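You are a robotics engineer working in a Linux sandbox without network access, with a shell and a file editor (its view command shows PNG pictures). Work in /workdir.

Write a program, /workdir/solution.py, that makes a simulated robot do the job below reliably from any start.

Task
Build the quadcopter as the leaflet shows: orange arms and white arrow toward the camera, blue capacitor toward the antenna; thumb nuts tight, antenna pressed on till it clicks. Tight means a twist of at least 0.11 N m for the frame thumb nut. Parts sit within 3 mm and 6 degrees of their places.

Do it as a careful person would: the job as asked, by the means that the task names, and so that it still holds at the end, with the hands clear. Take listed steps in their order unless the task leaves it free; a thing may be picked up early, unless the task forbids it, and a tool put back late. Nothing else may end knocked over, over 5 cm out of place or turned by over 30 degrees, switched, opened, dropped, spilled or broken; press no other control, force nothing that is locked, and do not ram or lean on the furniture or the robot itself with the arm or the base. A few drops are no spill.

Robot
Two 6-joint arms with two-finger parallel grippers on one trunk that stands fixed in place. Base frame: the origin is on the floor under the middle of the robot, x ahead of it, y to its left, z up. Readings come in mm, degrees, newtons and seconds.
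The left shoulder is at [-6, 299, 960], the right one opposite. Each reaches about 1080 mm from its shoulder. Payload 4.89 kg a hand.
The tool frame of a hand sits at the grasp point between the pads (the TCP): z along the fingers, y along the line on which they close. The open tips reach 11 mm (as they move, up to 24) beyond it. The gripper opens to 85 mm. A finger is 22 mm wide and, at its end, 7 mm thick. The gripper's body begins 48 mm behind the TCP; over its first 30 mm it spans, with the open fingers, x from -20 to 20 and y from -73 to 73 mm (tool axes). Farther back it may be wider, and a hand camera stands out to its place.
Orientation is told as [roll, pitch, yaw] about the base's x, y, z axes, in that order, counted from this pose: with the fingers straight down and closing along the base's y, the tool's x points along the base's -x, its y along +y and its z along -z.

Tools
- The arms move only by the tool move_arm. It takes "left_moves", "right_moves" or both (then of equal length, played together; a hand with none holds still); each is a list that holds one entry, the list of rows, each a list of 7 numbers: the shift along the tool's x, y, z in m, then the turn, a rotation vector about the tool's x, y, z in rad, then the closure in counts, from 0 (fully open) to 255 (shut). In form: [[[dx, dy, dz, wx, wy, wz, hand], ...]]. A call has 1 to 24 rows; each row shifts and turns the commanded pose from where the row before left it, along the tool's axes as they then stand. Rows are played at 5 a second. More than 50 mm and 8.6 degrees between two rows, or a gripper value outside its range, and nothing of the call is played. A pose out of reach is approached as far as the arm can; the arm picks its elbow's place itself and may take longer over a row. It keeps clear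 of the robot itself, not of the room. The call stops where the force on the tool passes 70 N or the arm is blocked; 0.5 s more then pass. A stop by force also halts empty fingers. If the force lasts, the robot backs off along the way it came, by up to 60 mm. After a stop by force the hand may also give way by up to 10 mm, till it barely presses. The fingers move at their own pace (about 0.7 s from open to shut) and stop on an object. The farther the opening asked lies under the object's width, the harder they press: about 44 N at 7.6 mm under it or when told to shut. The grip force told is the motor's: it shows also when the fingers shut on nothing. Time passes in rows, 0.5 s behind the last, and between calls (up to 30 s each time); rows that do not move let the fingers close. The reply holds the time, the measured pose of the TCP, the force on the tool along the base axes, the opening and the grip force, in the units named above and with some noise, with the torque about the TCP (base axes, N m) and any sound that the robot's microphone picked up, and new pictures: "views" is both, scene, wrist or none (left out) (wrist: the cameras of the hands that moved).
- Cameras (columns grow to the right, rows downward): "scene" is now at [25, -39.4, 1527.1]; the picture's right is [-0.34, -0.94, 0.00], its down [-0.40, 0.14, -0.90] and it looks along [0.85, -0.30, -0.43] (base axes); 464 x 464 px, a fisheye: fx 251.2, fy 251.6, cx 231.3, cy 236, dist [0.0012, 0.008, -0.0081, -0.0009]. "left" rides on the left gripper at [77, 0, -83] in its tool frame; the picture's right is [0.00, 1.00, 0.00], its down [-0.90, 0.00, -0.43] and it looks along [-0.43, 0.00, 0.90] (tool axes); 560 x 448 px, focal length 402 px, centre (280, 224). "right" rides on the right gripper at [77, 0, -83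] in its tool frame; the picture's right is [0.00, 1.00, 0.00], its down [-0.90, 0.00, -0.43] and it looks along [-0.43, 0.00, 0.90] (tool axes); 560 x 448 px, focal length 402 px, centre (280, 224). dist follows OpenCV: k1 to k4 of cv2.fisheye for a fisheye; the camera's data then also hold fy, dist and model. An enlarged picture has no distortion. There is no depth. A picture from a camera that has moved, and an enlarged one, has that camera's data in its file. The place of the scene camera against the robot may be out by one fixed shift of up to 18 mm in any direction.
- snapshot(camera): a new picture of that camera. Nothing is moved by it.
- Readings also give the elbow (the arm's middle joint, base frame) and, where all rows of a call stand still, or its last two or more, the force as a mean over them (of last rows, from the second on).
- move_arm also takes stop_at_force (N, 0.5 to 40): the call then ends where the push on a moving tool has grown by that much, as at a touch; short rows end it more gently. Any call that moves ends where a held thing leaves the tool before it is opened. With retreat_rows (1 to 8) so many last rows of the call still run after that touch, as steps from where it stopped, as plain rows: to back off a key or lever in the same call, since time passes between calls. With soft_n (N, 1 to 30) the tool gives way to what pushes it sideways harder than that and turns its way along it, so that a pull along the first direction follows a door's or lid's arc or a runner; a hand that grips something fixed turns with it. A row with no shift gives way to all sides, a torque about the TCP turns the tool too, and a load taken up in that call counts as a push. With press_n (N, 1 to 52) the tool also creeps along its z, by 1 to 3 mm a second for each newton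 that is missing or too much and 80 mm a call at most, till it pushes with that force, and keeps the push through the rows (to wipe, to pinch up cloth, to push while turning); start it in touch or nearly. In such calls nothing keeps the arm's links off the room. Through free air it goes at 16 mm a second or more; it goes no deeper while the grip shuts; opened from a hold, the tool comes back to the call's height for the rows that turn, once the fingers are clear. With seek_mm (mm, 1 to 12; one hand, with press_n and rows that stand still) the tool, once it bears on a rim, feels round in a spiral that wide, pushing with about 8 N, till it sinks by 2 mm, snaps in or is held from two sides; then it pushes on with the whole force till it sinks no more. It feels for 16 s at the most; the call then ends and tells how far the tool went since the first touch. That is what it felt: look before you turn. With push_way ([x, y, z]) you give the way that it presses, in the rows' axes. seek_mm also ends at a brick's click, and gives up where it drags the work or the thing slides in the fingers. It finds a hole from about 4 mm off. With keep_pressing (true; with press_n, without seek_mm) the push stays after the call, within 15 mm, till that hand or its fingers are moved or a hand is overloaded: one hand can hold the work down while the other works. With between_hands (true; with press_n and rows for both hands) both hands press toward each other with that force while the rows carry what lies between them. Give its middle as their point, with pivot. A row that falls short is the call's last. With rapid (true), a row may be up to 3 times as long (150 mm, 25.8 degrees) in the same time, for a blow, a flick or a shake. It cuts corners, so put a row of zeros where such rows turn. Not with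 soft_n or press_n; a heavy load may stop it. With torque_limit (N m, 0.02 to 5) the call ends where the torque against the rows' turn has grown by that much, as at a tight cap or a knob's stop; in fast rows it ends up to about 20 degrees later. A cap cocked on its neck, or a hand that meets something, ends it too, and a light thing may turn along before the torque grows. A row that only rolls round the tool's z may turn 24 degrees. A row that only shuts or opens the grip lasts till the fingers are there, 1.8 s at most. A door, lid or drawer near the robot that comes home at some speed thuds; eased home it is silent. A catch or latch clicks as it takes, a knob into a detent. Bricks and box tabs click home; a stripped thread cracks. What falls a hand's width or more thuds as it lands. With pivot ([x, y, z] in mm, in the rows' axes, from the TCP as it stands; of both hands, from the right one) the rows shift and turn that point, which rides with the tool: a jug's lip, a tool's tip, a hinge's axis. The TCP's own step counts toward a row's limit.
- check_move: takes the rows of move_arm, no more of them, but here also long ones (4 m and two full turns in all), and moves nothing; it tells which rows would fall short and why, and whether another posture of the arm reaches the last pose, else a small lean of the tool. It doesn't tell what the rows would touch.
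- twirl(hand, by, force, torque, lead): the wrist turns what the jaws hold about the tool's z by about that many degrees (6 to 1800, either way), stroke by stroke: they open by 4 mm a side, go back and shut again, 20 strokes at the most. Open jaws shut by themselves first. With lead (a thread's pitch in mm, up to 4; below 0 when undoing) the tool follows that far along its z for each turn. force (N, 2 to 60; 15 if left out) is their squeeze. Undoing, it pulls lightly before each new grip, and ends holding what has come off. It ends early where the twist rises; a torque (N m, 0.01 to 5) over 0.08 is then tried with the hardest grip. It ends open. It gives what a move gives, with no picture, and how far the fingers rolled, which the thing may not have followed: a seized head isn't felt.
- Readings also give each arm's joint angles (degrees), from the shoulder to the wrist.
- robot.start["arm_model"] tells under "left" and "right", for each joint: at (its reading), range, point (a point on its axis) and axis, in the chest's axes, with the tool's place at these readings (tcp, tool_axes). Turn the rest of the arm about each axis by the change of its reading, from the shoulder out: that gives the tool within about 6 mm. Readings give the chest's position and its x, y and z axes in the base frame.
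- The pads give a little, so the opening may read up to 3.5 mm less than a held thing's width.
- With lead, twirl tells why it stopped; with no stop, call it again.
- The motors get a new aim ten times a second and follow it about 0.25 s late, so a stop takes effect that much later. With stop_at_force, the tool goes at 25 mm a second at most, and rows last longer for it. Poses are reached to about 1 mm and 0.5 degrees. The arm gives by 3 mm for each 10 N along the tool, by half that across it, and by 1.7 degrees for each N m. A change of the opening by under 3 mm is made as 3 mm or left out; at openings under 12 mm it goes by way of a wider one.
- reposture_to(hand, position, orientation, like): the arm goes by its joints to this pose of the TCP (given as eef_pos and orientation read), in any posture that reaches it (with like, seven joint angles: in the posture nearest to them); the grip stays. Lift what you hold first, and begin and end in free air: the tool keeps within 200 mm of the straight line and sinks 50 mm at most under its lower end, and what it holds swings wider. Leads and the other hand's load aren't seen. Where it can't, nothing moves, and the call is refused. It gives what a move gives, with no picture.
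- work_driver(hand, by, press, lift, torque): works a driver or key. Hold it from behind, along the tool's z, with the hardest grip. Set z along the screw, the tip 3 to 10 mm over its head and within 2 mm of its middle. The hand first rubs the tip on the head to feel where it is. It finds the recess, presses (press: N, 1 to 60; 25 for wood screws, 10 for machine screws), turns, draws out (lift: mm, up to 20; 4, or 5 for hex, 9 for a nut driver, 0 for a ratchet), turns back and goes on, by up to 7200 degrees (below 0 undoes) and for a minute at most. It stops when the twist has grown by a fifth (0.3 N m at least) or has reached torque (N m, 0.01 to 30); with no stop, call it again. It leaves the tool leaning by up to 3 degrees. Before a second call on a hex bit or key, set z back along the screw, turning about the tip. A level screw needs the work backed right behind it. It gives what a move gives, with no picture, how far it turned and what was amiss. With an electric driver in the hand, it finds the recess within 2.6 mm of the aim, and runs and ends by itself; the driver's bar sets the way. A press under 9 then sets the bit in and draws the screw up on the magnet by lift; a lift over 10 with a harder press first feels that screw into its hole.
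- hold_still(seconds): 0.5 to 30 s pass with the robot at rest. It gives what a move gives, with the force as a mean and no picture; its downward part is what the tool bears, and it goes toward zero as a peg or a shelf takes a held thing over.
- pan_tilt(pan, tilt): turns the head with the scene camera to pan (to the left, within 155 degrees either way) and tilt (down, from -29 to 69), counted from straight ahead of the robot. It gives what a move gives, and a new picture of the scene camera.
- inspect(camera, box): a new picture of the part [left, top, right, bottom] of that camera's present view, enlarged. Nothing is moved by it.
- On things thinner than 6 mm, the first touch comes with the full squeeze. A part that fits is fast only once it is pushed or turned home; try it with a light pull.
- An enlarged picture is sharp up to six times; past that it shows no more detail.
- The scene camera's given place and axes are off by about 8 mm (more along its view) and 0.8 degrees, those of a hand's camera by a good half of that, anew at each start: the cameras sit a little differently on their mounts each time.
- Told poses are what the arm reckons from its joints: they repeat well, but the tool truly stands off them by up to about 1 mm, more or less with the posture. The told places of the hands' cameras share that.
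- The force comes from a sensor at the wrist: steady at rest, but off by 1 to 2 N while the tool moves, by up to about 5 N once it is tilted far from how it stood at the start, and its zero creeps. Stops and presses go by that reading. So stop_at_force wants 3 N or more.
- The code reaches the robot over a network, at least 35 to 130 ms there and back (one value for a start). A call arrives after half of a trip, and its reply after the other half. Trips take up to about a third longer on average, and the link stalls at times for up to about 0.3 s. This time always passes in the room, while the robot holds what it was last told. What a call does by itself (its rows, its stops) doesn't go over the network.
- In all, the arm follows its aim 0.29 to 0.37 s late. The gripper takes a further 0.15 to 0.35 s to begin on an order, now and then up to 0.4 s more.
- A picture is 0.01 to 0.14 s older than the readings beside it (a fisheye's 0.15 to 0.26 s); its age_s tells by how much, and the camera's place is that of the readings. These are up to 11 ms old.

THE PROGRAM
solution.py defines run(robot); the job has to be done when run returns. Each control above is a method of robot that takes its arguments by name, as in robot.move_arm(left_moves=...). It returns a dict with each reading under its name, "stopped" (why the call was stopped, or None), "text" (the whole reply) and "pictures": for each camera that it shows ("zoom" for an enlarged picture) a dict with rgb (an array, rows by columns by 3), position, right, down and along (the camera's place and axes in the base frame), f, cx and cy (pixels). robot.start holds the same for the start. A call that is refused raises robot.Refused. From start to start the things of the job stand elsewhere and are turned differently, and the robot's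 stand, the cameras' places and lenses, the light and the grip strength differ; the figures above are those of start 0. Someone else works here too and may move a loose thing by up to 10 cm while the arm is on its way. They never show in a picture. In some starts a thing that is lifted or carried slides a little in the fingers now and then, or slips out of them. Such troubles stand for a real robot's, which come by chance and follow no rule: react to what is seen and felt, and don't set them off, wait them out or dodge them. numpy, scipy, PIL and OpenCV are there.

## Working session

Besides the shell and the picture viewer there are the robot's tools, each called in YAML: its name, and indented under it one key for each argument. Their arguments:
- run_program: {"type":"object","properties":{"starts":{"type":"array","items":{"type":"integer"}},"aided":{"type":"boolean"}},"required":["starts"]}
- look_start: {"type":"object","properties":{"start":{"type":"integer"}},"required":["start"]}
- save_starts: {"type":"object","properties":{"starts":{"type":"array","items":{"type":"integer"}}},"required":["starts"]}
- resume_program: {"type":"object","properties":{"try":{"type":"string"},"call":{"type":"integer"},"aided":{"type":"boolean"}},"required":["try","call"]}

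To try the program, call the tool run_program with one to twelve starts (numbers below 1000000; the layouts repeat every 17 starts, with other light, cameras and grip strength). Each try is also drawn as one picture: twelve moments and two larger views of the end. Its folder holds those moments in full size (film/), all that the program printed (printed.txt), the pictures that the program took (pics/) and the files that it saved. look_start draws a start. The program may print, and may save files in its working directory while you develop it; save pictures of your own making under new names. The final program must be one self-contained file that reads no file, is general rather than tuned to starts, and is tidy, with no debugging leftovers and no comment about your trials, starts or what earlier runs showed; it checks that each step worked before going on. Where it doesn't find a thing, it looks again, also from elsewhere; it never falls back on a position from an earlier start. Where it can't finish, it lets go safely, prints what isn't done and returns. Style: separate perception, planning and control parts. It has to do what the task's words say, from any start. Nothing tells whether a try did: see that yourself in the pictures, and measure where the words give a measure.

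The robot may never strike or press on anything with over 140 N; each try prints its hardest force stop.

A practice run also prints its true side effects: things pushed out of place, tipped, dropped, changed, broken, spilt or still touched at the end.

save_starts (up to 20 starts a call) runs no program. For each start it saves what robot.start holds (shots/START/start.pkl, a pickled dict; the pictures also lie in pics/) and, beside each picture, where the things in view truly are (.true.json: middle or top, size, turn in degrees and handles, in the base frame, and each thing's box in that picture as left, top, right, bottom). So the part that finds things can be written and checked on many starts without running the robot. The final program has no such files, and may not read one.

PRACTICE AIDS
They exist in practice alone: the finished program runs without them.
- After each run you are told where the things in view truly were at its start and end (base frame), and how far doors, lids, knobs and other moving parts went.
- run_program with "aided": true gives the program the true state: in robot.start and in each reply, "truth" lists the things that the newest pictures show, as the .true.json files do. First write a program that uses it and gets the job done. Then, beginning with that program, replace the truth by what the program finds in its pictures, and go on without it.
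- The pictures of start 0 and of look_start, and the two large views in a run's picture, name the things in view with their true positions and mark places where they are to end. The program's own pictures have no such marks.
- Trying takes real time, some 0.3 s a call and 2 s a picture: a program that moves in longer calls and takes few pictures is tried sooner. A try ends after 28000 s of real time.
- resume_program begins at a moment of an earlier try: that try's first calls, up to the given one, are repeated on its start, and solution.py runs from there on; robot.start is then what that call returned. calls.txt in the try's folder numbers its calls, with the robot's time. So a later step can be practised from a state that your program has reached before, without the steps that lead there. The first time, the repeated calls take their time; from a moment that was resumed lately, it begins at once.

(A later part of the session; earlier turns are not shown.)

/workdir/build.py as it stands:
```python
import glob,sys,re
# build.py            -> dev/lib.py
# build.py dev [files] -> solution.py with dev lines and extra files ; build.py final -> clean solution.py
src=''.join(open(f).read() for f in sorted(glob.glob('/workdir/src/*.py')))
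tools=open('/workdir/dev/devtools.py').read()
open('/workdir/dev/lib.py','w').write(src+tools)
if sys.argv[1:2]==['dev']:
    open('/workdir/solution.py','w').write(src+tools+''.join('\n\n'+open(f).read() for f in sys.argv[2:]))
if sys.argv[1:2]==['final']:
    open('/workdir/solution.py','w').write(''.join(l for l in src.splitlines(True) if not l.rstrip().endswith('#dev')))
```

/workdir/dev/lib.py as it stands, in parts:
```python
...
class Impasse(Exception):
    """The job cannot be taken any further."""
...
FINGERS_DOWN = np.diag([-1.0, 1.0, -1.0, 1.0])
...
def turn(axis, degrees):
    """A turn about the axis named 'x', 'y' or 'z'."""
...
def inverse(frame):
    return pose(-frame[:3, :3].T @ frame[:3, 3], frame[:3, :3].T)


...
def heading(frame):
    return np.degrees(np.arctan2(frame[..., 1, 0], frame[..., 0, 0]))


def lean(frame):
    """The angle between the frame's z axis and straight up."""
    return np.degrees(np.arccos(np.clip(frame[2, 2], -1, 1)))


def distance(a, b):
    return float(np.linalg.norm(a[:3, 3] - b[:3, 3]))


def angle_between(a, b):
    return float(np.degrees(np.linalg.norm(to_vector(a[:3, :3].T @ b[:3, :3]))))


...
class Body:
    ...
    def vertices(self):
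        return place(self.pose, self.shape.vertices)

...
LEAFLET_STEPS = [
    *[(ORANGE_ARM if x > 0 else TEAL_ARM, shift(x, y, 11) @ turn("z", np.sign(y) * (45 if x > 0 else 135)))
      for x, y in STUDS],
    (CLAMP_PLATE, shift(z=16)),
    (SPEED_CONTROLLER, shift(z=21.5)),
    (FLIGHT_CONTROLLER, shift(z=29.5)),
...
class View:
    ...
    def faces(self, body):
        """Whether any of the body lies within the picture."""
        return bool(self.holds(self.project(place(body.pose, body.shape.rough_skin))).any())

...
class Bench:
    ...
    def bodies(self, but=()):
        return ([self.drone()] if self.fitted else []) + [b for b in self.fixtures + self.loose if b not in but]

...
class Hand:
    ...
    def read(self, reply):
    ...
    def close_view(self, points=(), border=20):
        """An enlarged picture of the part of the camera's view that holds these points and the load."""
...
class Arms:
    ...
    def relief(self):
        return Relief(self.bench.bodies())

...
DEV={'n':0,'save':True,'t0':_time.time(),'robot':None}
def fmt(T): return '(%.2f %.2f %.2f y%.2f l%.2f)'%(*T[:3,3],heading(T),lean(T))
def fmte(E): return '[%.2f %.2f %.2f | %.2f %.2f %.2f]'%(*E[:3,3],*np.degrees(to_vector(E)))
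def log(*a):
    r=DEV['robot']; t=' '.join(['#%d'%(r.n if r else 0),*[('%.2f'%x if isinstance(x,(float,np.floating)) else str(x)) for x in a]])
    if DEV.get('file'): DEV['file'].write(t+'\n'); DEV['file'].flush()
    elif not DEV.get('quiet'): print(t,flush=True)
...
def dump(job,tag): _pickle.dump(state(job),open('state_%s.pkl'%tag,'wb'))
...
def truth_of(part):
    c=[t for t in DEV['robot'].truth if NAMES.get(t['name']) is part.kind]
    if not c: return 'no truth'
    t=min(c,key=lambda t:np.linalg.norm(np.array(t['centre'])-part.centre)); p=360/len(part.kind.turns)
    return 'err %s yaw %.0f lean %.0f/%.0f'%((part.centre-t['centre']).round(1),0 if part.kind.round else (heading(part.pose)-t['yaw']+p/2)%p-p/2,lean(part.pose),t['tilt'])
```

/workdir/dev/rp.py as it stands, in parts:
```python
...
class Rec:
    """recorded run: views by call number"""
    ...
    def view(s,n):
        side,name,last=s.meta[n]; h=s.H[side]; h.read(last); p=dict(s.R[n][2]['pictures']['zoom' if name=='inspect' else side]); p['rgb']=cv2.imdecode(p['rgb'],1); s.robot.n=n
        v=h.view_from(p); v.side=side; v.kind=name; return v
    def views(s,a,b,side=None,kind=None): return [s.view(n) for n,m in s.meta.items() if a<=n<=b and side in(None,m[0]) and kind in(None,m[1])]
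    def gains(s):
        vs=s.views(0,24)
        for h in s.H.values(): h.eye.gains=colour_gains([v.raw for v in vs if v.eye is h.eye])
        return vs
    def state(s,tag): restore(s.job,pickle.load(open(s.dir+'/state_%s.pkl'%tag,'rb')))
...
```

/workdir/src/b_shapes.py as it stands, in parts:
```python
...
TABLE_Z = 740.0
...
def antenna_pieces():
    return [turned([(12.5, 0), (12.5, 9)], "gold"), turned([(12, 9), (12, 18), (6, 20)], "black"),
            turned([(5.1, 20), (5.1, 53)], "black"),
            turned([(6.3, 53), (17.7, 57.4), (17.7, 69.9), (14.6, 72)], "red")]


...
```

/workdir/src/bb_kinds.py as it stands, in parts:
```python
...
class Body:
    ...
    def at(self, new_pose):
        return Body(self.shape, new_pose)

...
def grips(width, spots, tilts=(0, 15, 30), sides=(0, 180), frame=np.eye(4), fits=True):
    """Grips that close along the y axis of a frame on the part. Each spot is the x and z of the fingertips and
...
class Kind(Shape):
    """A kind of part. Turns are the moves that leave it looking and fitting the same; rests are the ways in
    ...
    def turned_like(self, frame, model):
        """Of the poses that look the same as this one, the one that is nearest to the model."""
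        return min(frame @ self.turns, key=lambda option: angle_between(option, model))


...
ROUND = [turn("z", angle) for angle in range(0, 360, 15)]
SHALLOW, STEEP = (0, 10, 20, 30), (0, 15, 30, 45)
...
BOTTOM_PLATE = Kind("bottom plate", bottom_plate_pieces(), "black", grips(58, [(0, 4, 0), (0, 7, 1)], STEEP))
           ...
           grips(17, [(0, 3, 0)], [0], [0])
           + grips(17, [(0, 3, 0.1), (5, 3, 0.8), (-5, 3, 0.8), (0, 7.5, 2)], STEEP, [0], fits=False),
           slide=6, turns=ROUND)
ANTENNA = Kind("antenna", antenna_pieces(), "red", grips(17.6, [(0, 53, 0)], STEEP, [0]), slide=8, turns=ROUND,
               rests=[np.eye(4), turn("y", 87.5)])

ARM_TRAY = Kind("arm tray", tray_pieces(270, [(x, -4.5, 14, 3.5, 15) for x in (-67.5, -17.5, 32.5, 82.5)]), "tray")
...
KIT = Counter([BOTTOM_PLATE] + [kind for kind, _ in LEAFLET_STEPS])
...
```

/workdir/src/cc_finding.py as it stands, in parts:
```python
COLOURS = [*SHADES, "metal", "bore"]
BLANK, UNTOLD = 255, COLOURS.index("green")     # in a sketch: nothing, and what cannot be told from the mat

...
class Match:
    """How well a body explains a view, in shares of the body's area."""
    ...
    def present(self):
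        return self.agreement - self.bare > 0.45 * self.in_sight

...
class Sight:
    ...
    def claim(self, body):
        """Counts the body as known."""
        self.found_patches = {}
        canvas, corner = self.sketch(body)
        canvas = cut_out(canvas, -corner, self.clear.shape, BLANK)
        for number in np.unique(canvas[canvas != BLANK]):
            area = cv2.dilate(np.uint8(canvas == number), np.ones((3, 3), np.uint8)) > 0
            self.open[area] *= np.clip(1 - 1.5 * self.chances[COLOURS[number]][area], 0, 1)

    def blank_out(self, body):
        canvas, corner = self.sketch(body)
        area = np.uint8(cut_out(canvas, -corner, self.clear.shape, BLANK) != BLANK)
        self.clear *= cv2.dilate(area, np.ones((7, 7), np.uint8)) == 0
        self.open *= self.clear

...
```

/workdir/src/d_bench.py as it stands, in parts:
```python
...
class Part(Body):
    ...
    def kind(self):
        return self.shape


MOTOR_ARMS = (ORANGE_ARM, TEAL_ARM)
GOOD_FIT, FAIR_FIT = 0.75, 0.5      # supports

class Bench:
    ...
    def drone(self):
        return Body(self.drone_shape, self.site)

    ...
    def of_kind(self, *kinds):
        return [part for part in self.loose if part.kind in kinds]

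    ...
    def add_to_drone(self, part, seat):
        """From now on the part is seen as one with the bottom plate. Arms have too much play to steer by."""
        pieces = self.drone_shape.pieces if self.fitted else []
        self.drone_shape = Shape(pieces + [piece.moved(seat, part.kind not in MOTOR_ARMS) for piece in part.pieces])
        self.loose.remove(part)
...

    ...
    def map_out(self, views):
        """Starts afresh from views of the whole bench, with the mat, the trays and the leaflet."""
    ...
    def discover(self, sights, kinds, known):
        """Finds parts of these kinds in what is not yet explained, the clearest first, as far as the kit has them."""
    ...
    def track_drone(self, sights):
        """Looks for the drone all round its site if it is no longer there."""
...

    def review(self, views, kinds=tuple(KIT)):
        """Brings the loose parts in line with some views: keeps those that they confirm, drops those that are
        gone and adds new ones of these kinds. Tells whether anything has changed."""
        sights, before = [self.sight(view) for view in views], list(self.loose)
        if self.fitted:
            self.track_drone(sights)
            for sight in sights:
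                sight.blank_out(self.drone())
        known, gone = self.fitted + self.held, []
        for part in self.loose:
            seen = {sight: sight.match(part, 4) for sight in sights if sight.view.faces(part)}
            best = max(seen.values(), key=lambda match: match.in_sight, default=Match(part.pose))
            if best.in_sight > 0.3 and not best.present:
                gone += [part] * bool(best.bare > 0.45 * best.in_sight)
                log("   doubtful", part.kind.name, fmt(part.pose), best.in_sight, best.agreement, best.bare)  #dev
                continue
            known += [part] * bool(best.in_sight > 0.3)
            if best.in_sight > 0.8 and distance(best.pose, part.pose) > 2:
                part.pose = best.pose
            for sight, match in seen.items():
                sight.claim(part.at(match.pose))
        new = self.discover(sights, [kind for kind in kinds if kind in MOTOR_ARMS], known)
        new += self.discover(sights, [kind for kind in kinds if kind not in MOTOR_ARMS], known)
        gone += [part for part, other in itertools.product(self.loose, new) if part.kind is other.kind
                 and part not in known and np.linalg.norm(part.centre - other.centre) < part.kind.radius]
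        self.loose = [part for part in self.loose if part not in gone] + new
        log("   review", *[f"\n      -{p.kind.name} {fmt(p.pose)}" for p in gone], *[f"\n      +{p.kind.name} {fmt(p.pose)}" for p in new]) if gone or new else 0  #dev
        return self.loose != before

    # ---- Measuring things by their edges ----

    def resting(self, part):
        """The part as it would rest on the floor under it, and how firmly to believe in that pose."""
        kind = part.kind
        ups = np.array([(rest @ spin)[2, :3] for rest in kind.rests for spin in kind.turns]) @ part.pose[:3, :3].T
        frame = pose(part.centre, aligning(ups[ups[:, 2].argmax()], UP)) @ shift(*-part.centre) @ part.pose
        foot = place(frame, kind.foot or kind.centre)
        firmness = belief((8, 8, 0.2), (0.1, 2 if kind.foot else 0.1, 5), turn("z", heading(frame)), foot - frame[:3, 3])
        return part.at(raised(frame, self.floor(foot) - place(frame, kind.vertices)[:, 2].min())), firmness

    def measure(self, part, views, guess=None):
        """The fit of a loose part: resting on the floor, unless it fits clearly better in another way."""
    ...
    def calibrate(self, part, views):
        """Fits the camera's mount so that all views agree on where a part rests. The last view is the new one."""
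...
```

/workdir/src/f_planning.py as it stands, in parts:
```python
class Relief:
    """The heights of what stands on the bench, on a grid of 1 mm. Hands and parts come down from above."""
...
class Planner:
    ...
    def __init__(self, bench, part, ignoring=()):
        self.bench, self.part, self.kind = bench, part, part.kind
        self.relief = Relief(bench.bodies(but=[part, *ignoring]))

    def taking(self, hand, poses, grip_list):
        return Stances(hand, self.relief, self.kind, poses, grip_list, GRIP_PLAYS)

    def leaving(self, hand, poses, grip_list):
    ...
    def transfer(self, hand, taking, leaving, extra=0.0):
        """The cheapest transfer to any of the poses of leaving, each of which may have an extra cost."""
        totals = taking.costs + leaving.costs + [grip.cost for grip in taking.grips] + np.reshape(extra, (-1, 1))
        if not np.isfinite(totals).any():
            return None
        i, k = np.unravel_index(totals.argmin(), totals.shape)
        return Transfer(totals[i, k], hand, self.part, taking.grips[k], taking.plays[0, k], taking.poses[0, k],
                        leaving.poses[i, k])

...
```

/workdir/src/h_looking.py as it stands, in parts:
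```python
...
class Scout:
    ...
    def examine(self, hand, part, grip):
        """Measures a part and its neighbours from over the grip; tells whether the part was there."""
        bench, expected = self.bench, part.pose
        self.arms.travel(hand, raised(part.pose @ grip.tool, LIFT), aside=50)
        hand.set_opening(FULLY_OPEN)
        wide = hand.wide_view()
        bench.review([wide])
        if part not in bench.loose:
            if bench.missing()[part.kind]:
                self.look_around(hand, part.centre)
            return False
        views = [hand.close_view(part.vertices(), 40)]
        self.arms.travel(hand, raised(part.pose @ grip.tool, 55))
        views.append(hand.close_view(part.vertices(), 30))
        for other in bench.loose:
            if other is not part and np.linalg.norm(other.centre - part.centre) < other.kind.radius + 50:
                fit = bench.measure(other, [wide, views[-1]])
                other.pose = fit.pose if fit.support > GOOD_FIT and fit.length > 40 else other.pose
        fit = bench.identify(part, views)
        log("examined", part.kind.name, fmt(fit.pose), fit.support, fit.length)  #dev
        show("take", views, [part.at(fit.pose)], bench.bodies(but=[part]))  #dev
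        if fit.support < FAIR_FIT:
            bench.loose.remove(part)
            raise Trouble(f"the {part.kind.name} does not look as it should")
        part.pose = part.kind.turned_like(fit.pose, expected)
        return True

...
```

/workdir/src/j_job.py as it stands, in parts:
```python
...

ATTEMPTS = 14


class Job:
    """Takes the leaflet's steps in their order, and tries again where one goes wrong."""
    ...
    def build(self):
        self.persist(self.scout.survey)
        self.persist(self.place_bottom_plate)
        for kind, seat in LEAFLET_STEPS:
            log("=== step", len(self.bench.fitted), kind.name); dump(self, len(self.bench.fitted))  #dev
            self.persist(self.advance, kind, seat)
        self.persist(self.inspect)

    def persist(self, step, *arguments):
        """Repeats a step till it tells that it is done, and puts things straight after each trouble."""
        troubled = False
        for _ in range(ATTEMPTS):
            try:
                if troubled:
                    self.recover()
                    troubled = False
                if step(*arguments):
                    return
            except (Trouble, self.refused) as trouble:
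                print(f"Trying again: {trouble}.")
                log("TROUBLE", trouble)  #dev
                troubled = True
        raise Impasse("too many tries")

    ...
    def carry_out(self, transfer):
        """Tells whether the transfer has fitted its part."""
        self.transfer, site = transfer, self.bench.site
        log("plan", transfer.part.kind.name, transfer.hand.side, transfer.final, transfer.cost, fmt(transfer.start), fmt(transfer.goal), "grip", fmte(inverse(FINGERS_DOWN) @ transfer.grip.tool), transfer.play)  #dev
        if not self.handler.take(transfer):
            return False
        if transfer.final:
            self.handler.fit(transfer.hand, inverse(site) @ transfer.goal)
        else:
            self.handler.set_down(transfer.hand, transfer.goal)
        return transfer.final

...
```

View /workdir/pics/a.png

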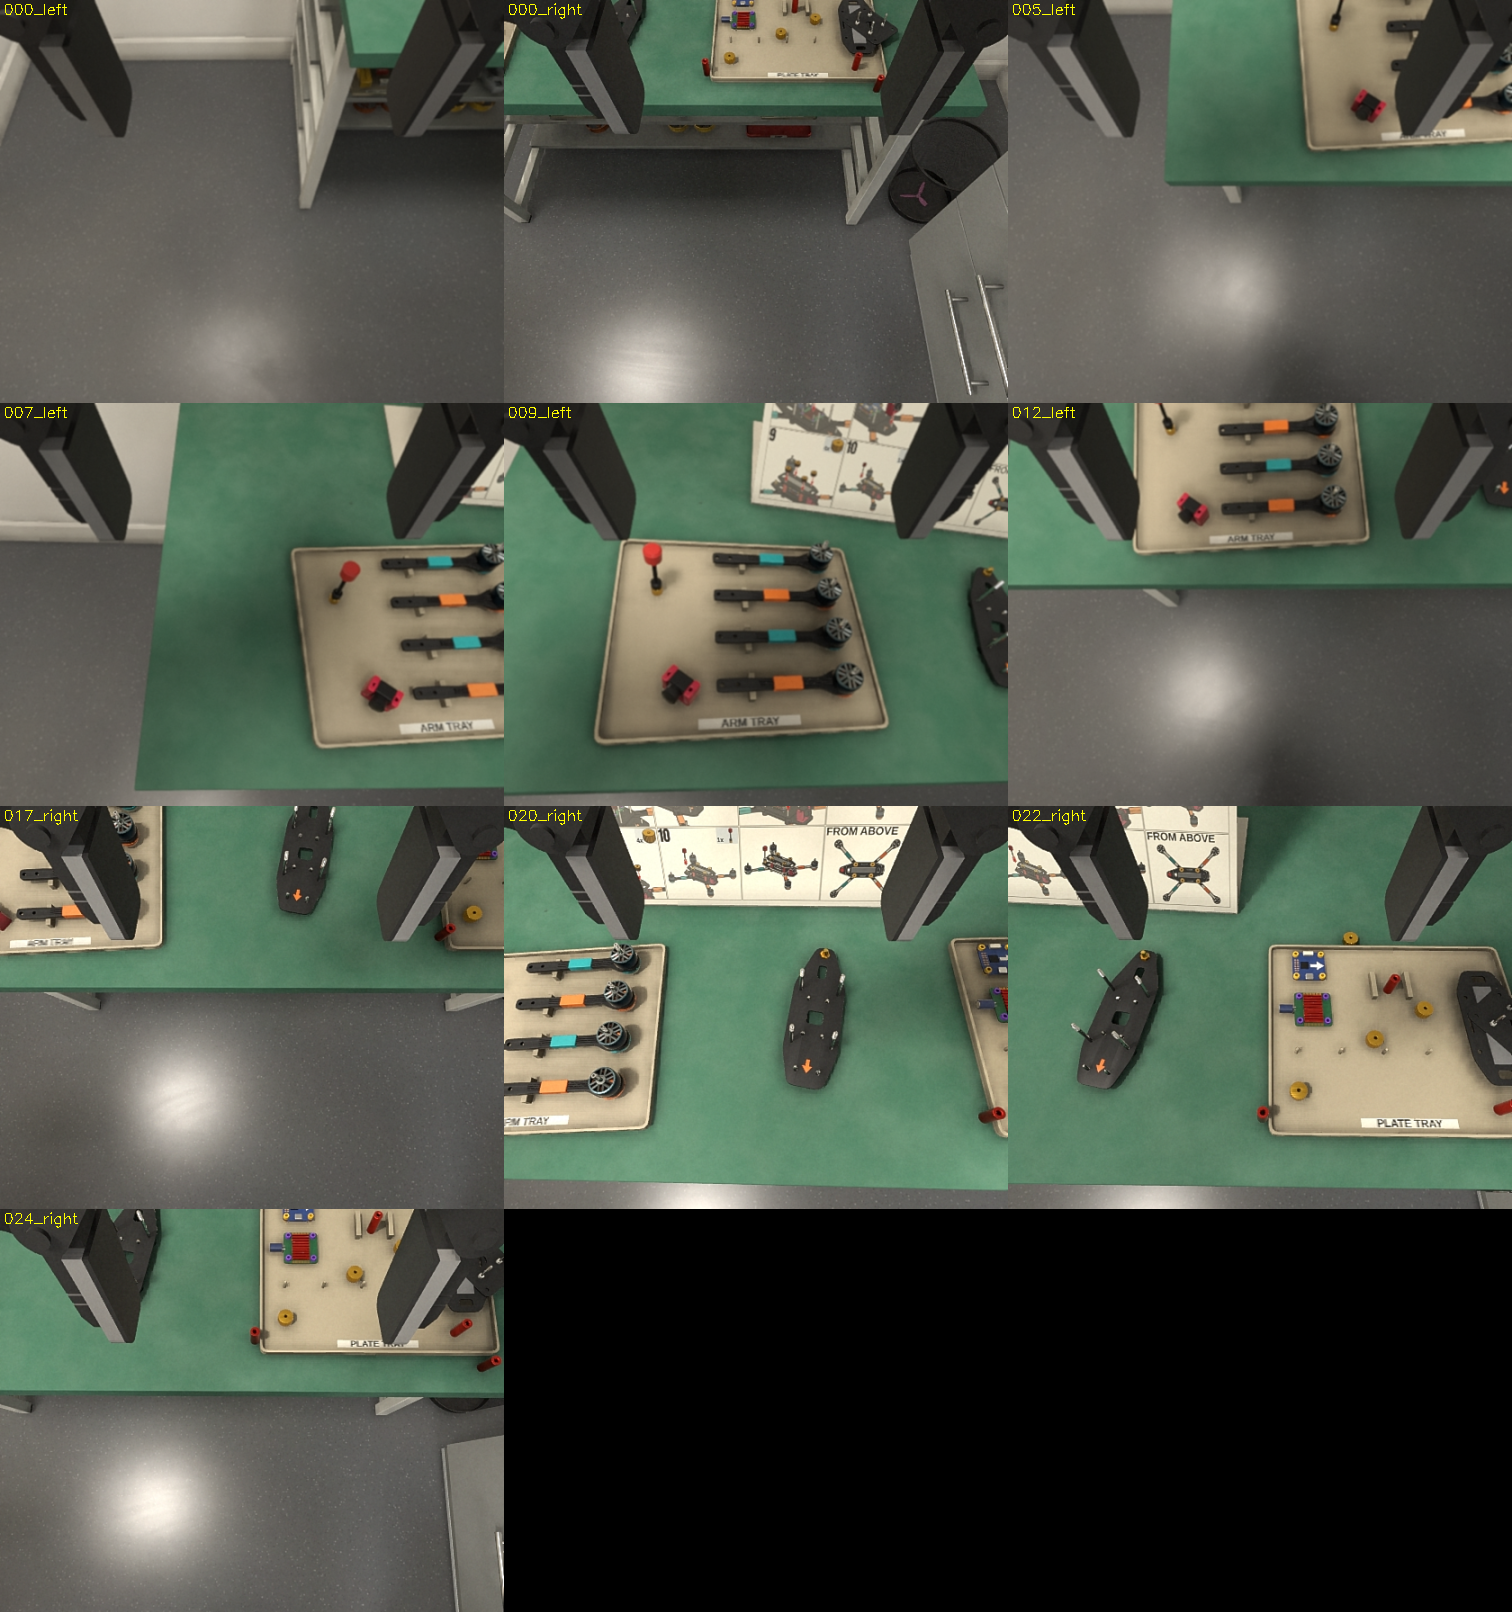

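```bash
cd /workdir && grep -n -A3 "doubtful\|review" runs/018_start1/log.txt | cut -c1-170 | sed -n 1,200p | grep -v "measure\|RESULT\|examined" | tail -32;  grep -n -A2 "doubtful\|review" runs/018_start6/log.txt | cut -c1-170 | grep -v "measure\|RESULT\|examined" | tail -22
```

```text
4:#24    review 
5-      +orange motor arm (841.82 31.66 746.12 y-88.50 l5.20) 
6-      +orange motor arm (943.62 38.12 746.12 y-90.00 l5.20) 
7-      +teal motor arm (988.54 38.60 755.00 y-87.00 l0.00) 
--
29:#57    review 
30-      +orange motor arm (843.89 36.27 746.12 y-90.00 l5.20) 
31-      +orange motor arm (946.89 40.48 746.12 y-91.50 l5.20) 
32-      +teal motor arm (894.75 38.56 746.12 y-91.50 l5.20) 
--
53:#67    review 
54-      +standoff (834.03 74.96 749.50 y54.00 l90.00)
--
89:#107    doubtful standoff (816.50 -439.70 740.09 y-17.04 l0.05) 1.00 0.52 0.14
90:#107    review 
91-      -standoff (816.50 -439.70 740.09 y-17.04 l0.05) 
92-      +standoff (816.57 -440.08 740.00 y0.00 l0.00)
4:#24    review 
5-      +orange motor arm (850.58 143.81 746.12 y-91.50 l5.20) 
6-      +teal motor arm (800.39 144.34 746.12 y-91.50 l5.20) 
--
29:#57    review 
30-      +orange motor arm (844.57 148.49 746.12 y-91.50 l5.20) 
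31-      +teal motor arm (794.00 148.03 746.12 y-91.50 l5.20) 
```

```bash
cd /workdir && python3 - <<'E'
p='src/d_bench.py'; s=open(p).read()
a=s.index('    def review('); b=s.index('    # ---- Measuring things by their edges')
s=s[:a]+'''    def review(self, views, kinds=tuple(KIT)):
        """Brings the loose parts in line with some views: keeps those that they confirm, drops those that are
        gone and adds new ones of these kinds."""
        sights = [self.sight(view) for view in views]
        if self.fitted:
            self.track_drone(sights)
            for sight in sights:
                sight.blank_out(self.drone())
        confirmed, doubtful = self.confirm(sights)
        known = self.fitted + self.held + confirmed
        new = self.discover(sights, [kind for kind in kinds if kind in MOTOR_ARMS], known)
        new += self.discover(sights, [kind for kind in kinds if kind not in MOTOR_ARMS], known + new)
        for part, other in itertools.product(list(new), doubtful):
            if part in new and part.kind is other.kind and np.linalg.norm(part.centre - other.centre) < part.kind.radius:
                new[new.index(part)], other.pose = other, part.kind.turned_like(part.pose, other.pose)
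        self.loose = [part for part in self.loose if part not in new] + new
        for part in new:
            fit = self.measure(part, [view for view in views if view.faces(part)])
            log("   new", part.kind.name, fmt(part.pose), fmt(fit.pose), fit.support, fit.length)  #dev
            part.pose = fit.pose if fit.support > FAIR_FIT else part.pose

    def confirm(self, sights):
        """Drops the loose parts whose places are bare; gives those that are there and those that are in doubt."""
        confirmed, doubtful = [], []
        for part in list(self.loose):
            seen = {sight: sight.match(part, 4) for sight in sights if sight.view.faces(part)}
            best = max(seen.values(), key=lambda match: match.in_sight, default=Match(part.pose))
            if best.in_sight > 0.3 and not best.present:
                log("   doubtful", part.kind.name, fmt(part.pose), best.in_sight, best.agreement, best.bare)  #dev
                if best.bare > 0.45 * best.in_sight:
                    self.loose.remove(part)
                else:
                    doubtful.append(part)
                continue
            if best.in_sight > 0.3:
                confirmed.append(part)
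            if best.in_sight > 0.8 and distance(best.pose, part.pose) > 2:
                part.pose = best.pose
            for sight, match in seen.items():
                sight.claim(part.at(match.pose))
        return confirmed, doubtful

'''+s[b:]
open(p,'w').write(s)
p='src/cc_finding.py'; s=open(p).read()
s=s.replace("return self.agreement - self.bare > 0.45 * self.in_sight","return self.agreement - self.bare > 0.35 * self.in_sight")
open(p,'w').write(s)
p='src/bb_kinds.py'; s=open(p).read()
s=s.replace('''+ grips(17, [(0, 3, 0.1), (5, 3, 0.8), (-5, 3, 0.8), (0, 7.5, 2)], STEEP, [0], fits=False),''','''+ grips(17, [(x, z, 0.1 + abs(x) / 6 + (z - 3) / 3) for x in (0, 4, -4, 7.5, -7.5) for z in (3, 6)],
                   (0, 12, 24, 36), [0], fits=False),''')
open(p,'w').write(s)
E
python3 build.py; cat > dev/t27.py <<'E'
from rp import *
for run in sys.argv[1:]:
    t0=time.time()
    r=Rec(run,200); vs=r.gains(); b=r.b; DEV['quiet']=True; b.map_out(vs); b.review(vs,(*MOTOR_ARMS,BOTTOM_PLATE))
    arms=b.of_kind(*MOTOR_ARMS); middle=np.mean([p.centre for p in arms],axis=0)-(40,0,0)
    for side,part in (('right',b.of_kind(BOTTOM_PLATE)[0]),('left',min(arms,key=lambda p:np.linalg.norm(p.centre-middle)))):
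        V=r.views(25,57,side,'inspect')
        for k in range(len(V)): s=b.calibrate(part,V[:k+1])
        print(side,fmte(V[0].eye.error),s,[round(float(v.error[2,3]),2) for v in V])
    DEV['quiet']=False; b.map_out(vs); b.review(vs); print(time.time()-t0)
    r.robot.truth=json.load(open(glob.glob('runs/00[45]_start%s/truth.json'%run.split('start')[1])[0]))+list(r.truths.values()); DEV['robot']=r.robot
    for p in b.loose: print(p.kind.name,truth_of(p))
    for n in [n for n,m in r.meta.items() if n>57 and m[1]=='snapshot']:
        b.review([r.view(n)])
    DEV['robot']=None
E
(python3 dev/t27.py 018_start1 > /tmp/a1.txt 2>&1 & python3 dev/t27.py 018_start6 > /tmp/a2.txt 2>&1; wait); cut -c1-200 /tmp/a1.txt /tmp/a2.txt | grep -v " measure "
```

```text
right [1.14 -2.04 -9.31 | -0.26 0.41 -0.32] 0.9193610134821415 [-0.03, 0.07, 0.05, -0.1, -0.0, -0.12, 0.02, 0.1]
left [1.10 0.77 0.41 | 0.17 0.56 -0.27] 0.8859608847975501 [0.04, -0.14, -0.03, 0.15, -0.09, 0.0, -0.14, 0.2]
#0    leaflet (1087.77 -193.81 740.00 y-3.00 l0.00) 412.08
#0    tray (912.00 30.00 740.00 y3.00 l0.00) (907.39 29.25 740.06 y3.29 l0.07) 0.53
#0    tray (914.00 -586.00 740.00 y0.00 l0.00) (910.53 -585.91 739.90 y-0.05 l0.05) 0.78
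#0    new orange motor arm (840.96 37.56 745.92 y-88.50 l5.40) (838.53 38.27 753.62 y-87.07 l0.78) 0.60 585.00
#0    new orange motor arm (942.41 43.49 745.92 y-90.00 l5.40) (938.33 43.26 754.83 y-86.99 l0.05) 0.54 537.00
#0    new teal motor arm (988.24 44.39 755.00 y-85.50 l0.00) (988.11 45.29 754.62 y-86.96 l0.21) 0.61 378.00
#0    new teal motor arm (891.12 40.70 745.92 y-90.00 l5.40) (888.45 40.52 755.59 y-87.15 l0.33) 0.48 459.00
#0    new bottom plate (920.58 -281.58 740.00 y169.50 l0.00) (919.69 -281.15 740.26 y168.84 l0.17) 0.80 1143.00
#0    new top plate (914.53 -690.28 752.80 y0.00 l0.00) (915.17 -688.95 753.19 y-0.08 l0.28) 0.58 759.00
#0    new clamp plate (916.02 -710.88 748.80 y42.00 l0.00) (911.97 -709.90 756.21 y39.28 l1.62) 0.70 291.00
#0    new speed controller (934.78 -495.87 744.00 y-90.00 l0.00) (934.65 -495.89 744.29 y-89.57 l0.05) 0.65 570.00
#0    new flight controller (992.25 -493.93 744.00 y-90.00 l0.00) (992.67 -493.80 744.03 y-90.20 l0.02) 0.54 360.00
#0    new nose camera (836.73 91.97 744.00 y145.50 l0.00) (836.40 90.11 743.78 y144.19 l0.01) 0.56 321.00
#0    new thumb nut (840.19 -475.96 744.02 y0.00 l0.00) (840.15 -475.79 744.11 y-1.54 l0.01) 0.93 228.00
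#0    new thumb nut (933.29 -619.88 744.02 y0.00 l0.00) (933.16 -619.84 744.05 y-0.92 l0.00) 0.92 174.00
#0    new thumb nut (898.04 -560.55 744.02 y0.00 l0.00) (897.16 -559.81 743.99 y-2.95 l0.00) 0.96 225.00
#0    new antenna (947.50 122.94 744.00 y0.00 l0.00) (946.46 124.19 743.00 y1.61 l0.91) 0.75 171.00
#0    new standoff (963.08 -586.57 744.00 y0.00 l0.00) (962.20 -585.94 743.97 y-1.47 l0.01) 1.00 132.00
#0    new standoff (825.96 -677.66 744.00 y0.00 l0.00) (825.12 -677.83 744.07 y0.52 l0.01) 0.95 117.00
#0    new standoff (783.36 -707.33 740.00 y0.00 l0.00) (783.35 -707.84 740.05 y-0.28 l0.01) 0.97 93.00
#0    new standoff (816.69 -439.83 740.00 y0.00 l0.00) (816.41 -439.78 740.06 y2.18 l0.02) 0.95 189.00
#0    new thumb nut (1033.24 -549.05 740.02 y0.00 l0.00) (1032.15 -547.92 739.97 y1.69 l0.00) 0.97 84.00
76.11597084999084
orange motor arm err [ 0.1  0.  -1.2] yaw -0 lean 1/0
orange motor arm err [-0.1 -0.2 -0.6] yaw 0 lean 0/0
teal motor arm err [-0.3 -1.1 -0.7] yaw 0 lean 0/0
teal motor arm err [ 0.1  0.7 -5. ] yaw -3 lean 5/0
bottom plate err [-1.  -0.5  0.8] yaw -0 lean 0/0
top plate err [-0.8 -1.   0.2] yaw -0 lean 0/0
clamp plate err [-0.7 -0.9  1.3] yaw 0 lean 2/1
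speed controller err [-0.4 -1.2  0.3] yaw 0 lean 0/0
flight controller err [-0.3 -0.8  0. ] yaw -0 lean 0/0
nose camera err [-1.  -1.4 -0.1] yaw 0 lean 0/0
thumb nut err [-0.8 -0.8  0.1] yaw 0 lean 0/0
thumb nut err [-0.8 -0.8  0. ] yaw 0 lean 0/0
thumb nut err [-0.8 -0.8 -0.1] yaw 0 lean 0/0
antenna err [ 0.6 -0.4 -1. ] yaw 0 lean 1/0
standoff err [-0.8 -0.9 -0. ] yaw 0 lean 0/0
standoff err [-0.9 -0.8  0.1] yaw 0 lean 0/0
standoff err [-0.6 -0.8  0. ] yaw 0 lean 0/0
standoff err [-0.6 -0.8  0.1] yaw 0 lean 0/0
thumb nut err [-0.9 -0.9 -0.1] yaw 0 lean 0/0
#67    new standoff (849.29 97.77 749.50 y-126.00 l90.00) (849.23 98.35 749.50 y54.99 l90.00) 0.92 29.64
right [-1.60 0.90 3.63 | -0.40 -0.22 -0.23] 0.8415500029739544 [0.08, 0.08, -0.14, 0.3, -0.14, -0.19, 0.03, -0.01]
left [4.17 -0.18 -4.19 | 0.55 -0.04 -0.49] 0.879992711464782 [0.08, 0.04, -0.18, -0.01, 0.12, -0.13, -0.11, 0.18]
#0    leaflet (987.94 -265.31 740.00 y12.50 l0.00) 415.58
#0    tray (812.00 136.00 740.00 y0.00 l0.00) (809.76 134.79 739.84 y-0.03 l0.06) 0.84
#0    tray (814.00 -486.00 740.00 y0.00 l0.00) (810.90 -484.06 739.97 y0.01 l0.03) 0.73
#0    new orange motor arm (845.08 146.72 745.92 y-91.50 l5.40) (842.24 146.82 754.29 y-90.13 l0.31) 0.79 630.00
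#0    new teal motor arm (794.93 146.29 745.92 y-91.50 l5.40) (792.08 146.86 754.65 y-90.12 l0.15) 0.82 801.00
#0    new orange motor arm (740.49 -54.87 741.92 y84.00 l5.40) (740.30 -53.38 744.19 y84.19 l6.37) 0.66 654.00
#0    new teal motor arm (895.77 145.73 745.92 y-93.00 l5.40) (892.72 146.78 753.20 y-90.48 l0.93) 0.87 690.00
#0    new bottom plate (802.53 -176.84 740.00 y106.50 l0.00) (802.46 -175.75 740.61 y106.98 l0.16) 0.70 1419.00
#0    new top plate (815.32 -587.30 752.80 y-1.50 l0.00) (816.12 -587.05 753.39 y-0.29 l0.98) 0.54 1362.00
#0    new clamp plate (704.22 -602.52 752.80 y139.50 l0.00) (704.34 -603.55 751.63 y139.38 l1.29) 0.54 417.00
#0    new speed controller (833.70 -394.79 744.00 y-90.00 l0.00) (834.42 -394.18 744.43 y-89.84 l0.03) 0.61 549.00
#0    new flight controller (725.65 -400.49 744.00 y-109.50 l0.00) (726.75 -400.28 744.02 y-109.62 l0.00) 0.56 360.00
#0    new nose camera (985.00 230.59 740.00 y-31.50 l0.00) (984.27 230.85 740.00 y-28.83 l0.01) 0.86 273.00
#0    new thumb nut (909.40 -469.59 744.02 y0.00 l0.00) (910.69 -469.21 744.12 y2.95 l0.00) 0.78 192.00
#0    new thumb nut (866.09 -518.37 744.02 y0.00 l0.00) (864.82 -519.36 744.13 y-0.71 l0.00) 0.83 189.00
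#0    new thumb nut (817.57 -523.55 744.02 y0.00 l0.00) (816.73 -524.18 744.23 y0.14 l0.00) 0.88 225.00
#0    new standoff (660.77 -450.56 745.50 y9.00 l90.00) (660.24 -451.17 745.34 y124.22 l90.00) 0.60 84.00
#0    new thumb nut (903.14 -334.89 740.02 y0.00 l0.00) (902.92 -333.96 740.25 y0.72 l0.01) 0.83 195.00
#0    new antenna (854.82 226.37 744.00 y0.00 l0.00) (854.00 226.78 744.05 y1.60 l0.04) 0.88 228.00
#0    new standoff (901.22 -433.36 744.00 y0.00 l0.00) (899.57 -435.02 744.02 y-0.01 l0.01) 0.81 126.00
#0    new standoff (759.24 -507.98 744.00 y0.00 l0.00) (759.08 -508.93 744.05 y1.60 l0.01) 0.82 120.00
#0    new standoff (794.26 -360.62 744.00 y0.00 l0.00) (794.17 -360.61 744.05 y-6.59 l0.00) 0.91 120.00
75.461838722229
orange motor arm err [-0.9  0.4 -0.9] yaw -0 lean 0/0
teal motor arm err [-1.   0.4 -0.7] yaw -0 lean 0/0
orange motor arm err [-0.9 -0.9 -0.9] yaw 0 lean 6/6
teal motor arm err [-0.7  0.5 -1.5] yaw -0 lean 1/0
bottom plate err [-1.4  0.1  1.1] yaw -0 lean 0/0
top plate err [0.1 1.  0.4] yaw -0 lean 1/0
clamp plate err [-0.9  0.3  1.7] yaw -1 lean 1/0
speed controller err [-0.6  0.5  0.4] yaw 0 lean 0/0
flight controller err [-0.2  0.7  0. ] yaw 0 lean 0/0
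nose camera err [-1.  -0.2  0.1] yaw -1 lean 0/0
thumb nut err [-0.3  0.8  0.1] yaw 0 lean 0/0
thumb nut err [-0.2  0.6  0.1] yaw 0 lean 0/0
thumb nut err [-0.3  0.8  0.2] yaw 0 lean 0/0
standoff err [1.  1.3 0.3] yaw 0 lean 90/90
thumb nut err [-0.1  0.   0.2] yaw 0 lean 0/0
antenna err [-1.  -0.2  0.1] yaw 0 lean 0/0
standoff err [-0.4 -0.   0. ] yaw 0 lean 0/0
standoff err [0.1 1.1 0.1] yaw 0 lean 0/0
standoff err [-0.8  0.4  0. ] yaw 0 lean 0/0
```

```bash
cd /workdir && python3 - <<'E'
p='src/d_bench.py'; s=open(p).read()
s=s.replace("part.pose = fit.pose if fit.support > FAIR_FIT else part.pose\n\n    def confirm","part.pose = fit.pose if fit.support > ROUGH_FIT else part.pose\n\n    def confirm")
s=s.replace("GOOD_FIT, FAIR_FIT = 0.75, 0.5      # supports","GOOD_FIT, FAIR_FIT, ROUGH_FIT = 0.75, 0.5, 0.35     # supports")
open(p,'w').write(s)
p='src/cc_finding.py'; s=open(p).read()
s=s.replace('''            self.open[area] *= np.clip(1 - 1.5 * self.chances[COLOURS[number]][area], 0, 1)
''','''            colours = REDDISH if COLOURS[number] in REDDISH else [COLOURS[number]]
            self.open[area] *= np.clip(1 - 1.5 * sum(self.chances[colour][area] for colour in colours), 0, 1)
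''')
s=s.replace('''BLANK, UNTOLD =''','''REDDISH = ("red", "crimson", "orange")          # in the shade, one may pass for another
BLANK, UNTOLD =''')
open(p,'w').write(s)
p='src/h_looking.py'; s=open(p).read()
s=s.replace('''            return False
        views = [hand.close_view(part.vertices(), 40)]''','''            return False
        if distance(part.pose, expected) > 15 or angle_between(part.pose, expected) > 15:
            return False
        views = [hand.close_view(part.vertices(), 40)]''')
s=s.replace('"""Measures a part and its neighbours from over the grip; tells whether the part was there."""','"""Measures a part and its neighbours from over the grip; tells whether the part lay as expected."""')
open(p,'w').write(s)
p='src/j_job.py'; s=open(p).read()
s=s.replace("self.persist(self.scout.survey)","self.persist(self.scout.survey, attempts=4)")
s=s.replace("def persist(self, step, *arguments):","def persist(self, step, *arguments, attempts=14):").replace("range(ATTEMPTS)","range(attempts)").replace("ATTEMPTS = 14\n\n\n","")
s=s.replace('''                troubled = True
''','''                DEV['troubles'] = DEV.get('troubles', 0) + 1  #dev
                if DEV['troubles'] > DEV.get('limit', 7): raise Impasse("dev limit")  #dev
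                troubled = True
''')
s=s.replace("        self.persist(self.place_bottom_plate)\n","        dump(self, 'survey')  #dev\n        self.persist(self.place_bottom_plate)\n")
open(p,'w').write(s)
E
python3 build.py; cat > dev/t28.py <<'E'
# dry run of the planner from a survey state
from rp import *
def dry(job,name):
    b=job.bench; out=[]; t0=time.time(); job.scout.find=lambda kind:None if b.of_kind(kind) else (_ for _ in ()).throw(Impasse('none '+kind.name))
    def carry(t):
        g=inverse(FINGERS_DOWN)@t.grip.tool; ti=lambda T:round(float(180-lean(T@t.grip.tool)))
        out.append('%s%s %s c%.1f t%d/%d p%.0f%s'%(t.hand.side[0].upper(),'' if t.final else '~',t.part.kind.name[:6],t.cost,ti(t.start),ti(t.goal),t.play,'' if t.final else ' ->(%d,%d,%d)'%(*t.goal[:2,3],heading(t.goal))))
        t.part.pose=t.goal
        if t.final: b.add_to_drone(t.part,inverse(b.site)@t.goal)
        return t.final
    job.carry_out=carry; DEV['quiet']=True; DEV['limit']=0; DEV['troubles']=0
    try:
        job.persist(job.place_bottom_plate)
        for kind,seat in LEAFLET_STEPS: job.persist(job.advance,kind,seat)
        res='OK'
    except Impasse as e: res='FAIL %s'%e
    print(name,res,fmt(b.site),len(out),'%.0fs'%(time.time()-t0),' | '.join(out),flush=True)
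if __name__=='__main__':
  for run in sys.argv[1:]:
    r=Rec(run,0); r.state('survey'); dry(r.job,run)
E
(python3 dev/t28.py 018_start1 > /tmp/a1.txt 2>&1 & python3 dev/t28.py 018_start6 > /tmp/a2.txt 2>&1; wait); cat /tmp/a1.txt /tmp/a2.txt
```

```text
018_start1 OK (890.00 -290.00 740.00 y90.00 l0.00) 24 52s R~ bottom c0.8 t0/0 p5 ->(890,-290,90) | R orange c1.0 t5/0 p5 | R~ orange c9.9 t13/13 p5 ->(787,-228,-75) | R orange c2.1 t20/15 p5 | R~ teal m c6.0 t25/25 p5 ->(787,-228,-75) | R teal m c0.4 t5/0 p5 | R~ teal m c9.2 t30/28 p5 ->(787,-228,-75) | R teal m c0.5 t5/0 p5 | R~ top pl c6.3 t0/0 p5 ->(800,-290,-90) | R clamp  c7.7 t20/20 p5 | R speed  c0.8 t0/0 p5 | R flight c5.4 t10/10 p5 | R nose c c4.4 t30/30 p5 | R stando c1.3 t0/0 p5 | R stando c1.3 t0/0 p5 | R stando c2.0 t0/0 p5 | R stando c2.9 t15/15 p5 | R top pl c3.7 t0/0 p5 | R thumb  c0.0 t0/0 p5 | R thumb  c0.0 t0/0 p5 | R thumb  c0.4 t0/0 p5 | R~ thumb  c7.4 t24/24 p5 ->(845,-545,-14) | R thumb  c0.0 t0/0 p5 | R antenn c4.1 t45/45 p5
018_start6 OK (790.00 -190.00 740.00 y90.00 l0.00) 25 57s R~ bottom c0.3 t0/0 p5 ->(790,-190,90) | R orange c3.1 t25/30 p5 | R orange c3.1 t5/0 p5 | R teal m c1.6 t10/15 p5 | L~ teal m c3.6 t5/5 p5 ->(691,-35,0) | R teal m c0.4 t5/0 p5 | R clamp  c0.1 t0/0 p5 | R speed  c0.9 t0/0 p5 | R flight c4.8 t0/0 p5 | L~ nose c c6.1 t15/15 p5 ->(735,40,0) | R nose c c1.3 t0/0 p5 | R stando c1.4 t0/0 p5 | R stando c1.3 t0/0 p5 | R stando c2.1 t0/0 p5 | R stando c6.7 t45/45 p5 | R top pl c0.8 t0/0 p5 | R thumb  c0.0 t0/0 p5 | R~ thumb  c3.5 t0/0 p5 ->(860,-425,-14) | R thumb  c0.0 t0/0 p5 | R~ thumb  c3.7 t0/0 p5 ->(860,-395,-14) | R thumb  c0.0 t0/0 p5 | R~ thumb  c4.8 t0/0 p5 ->(815,-545,-14) | R thumb  c0.0 t0/0 p5 | L~ antenn c2.8 t0/0 p5 ->(710,-35,-30) | R antenn c0.0 t0/0 p5
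```

```bash
cd /workdir && python3 - <<'E'
p='src/f_planning.py'; s=open(p).read()
s=s.replace('''        self.relief = Relief(bench.bodies(but=[part, *ignoring]))

''','''        self.relief = Relief(bench.bodies(but=[part, *ignoring]))
        own = Relief([part]).heights
        self.buried = ((own > TABLE_Z) & (self.relief.heights > own + 1)).sum() > 80

''')
s=s.replace('''        if not np.isfinite(totals).any():
            return None
        i, k =''','''        if self.buried or not np.isfinite(totals).any():
            return None
        i, k =''')
open(p,'w').write(s)
p='src/bb_kinds.py'; s=open(p).read()
s=s.replace('''ANTENNA = Kind("antenna", antenna_pieces(), "red", grips(17.6, [(0, 53, 0)], STEEP, [0]), slide=8, turns=ROUND,
               rests=[np.eye(4), turn("y", 87.5)])''','''ANTENNA = Kind("antenna", antenna_pieces(), "red",
               grips(17.6, [(0, 53, 0)], (0, 15), [0]) + grips(17.6, [(0, 53, 0)], (30, 45), [0], fits=False),
               slide=8, turns=ROUND, rests=[np.eye(4), turn("y", 87.5)])''')
open(p,'w').write(s)
E
python3 build.py dev
```

```text
(no output)
```

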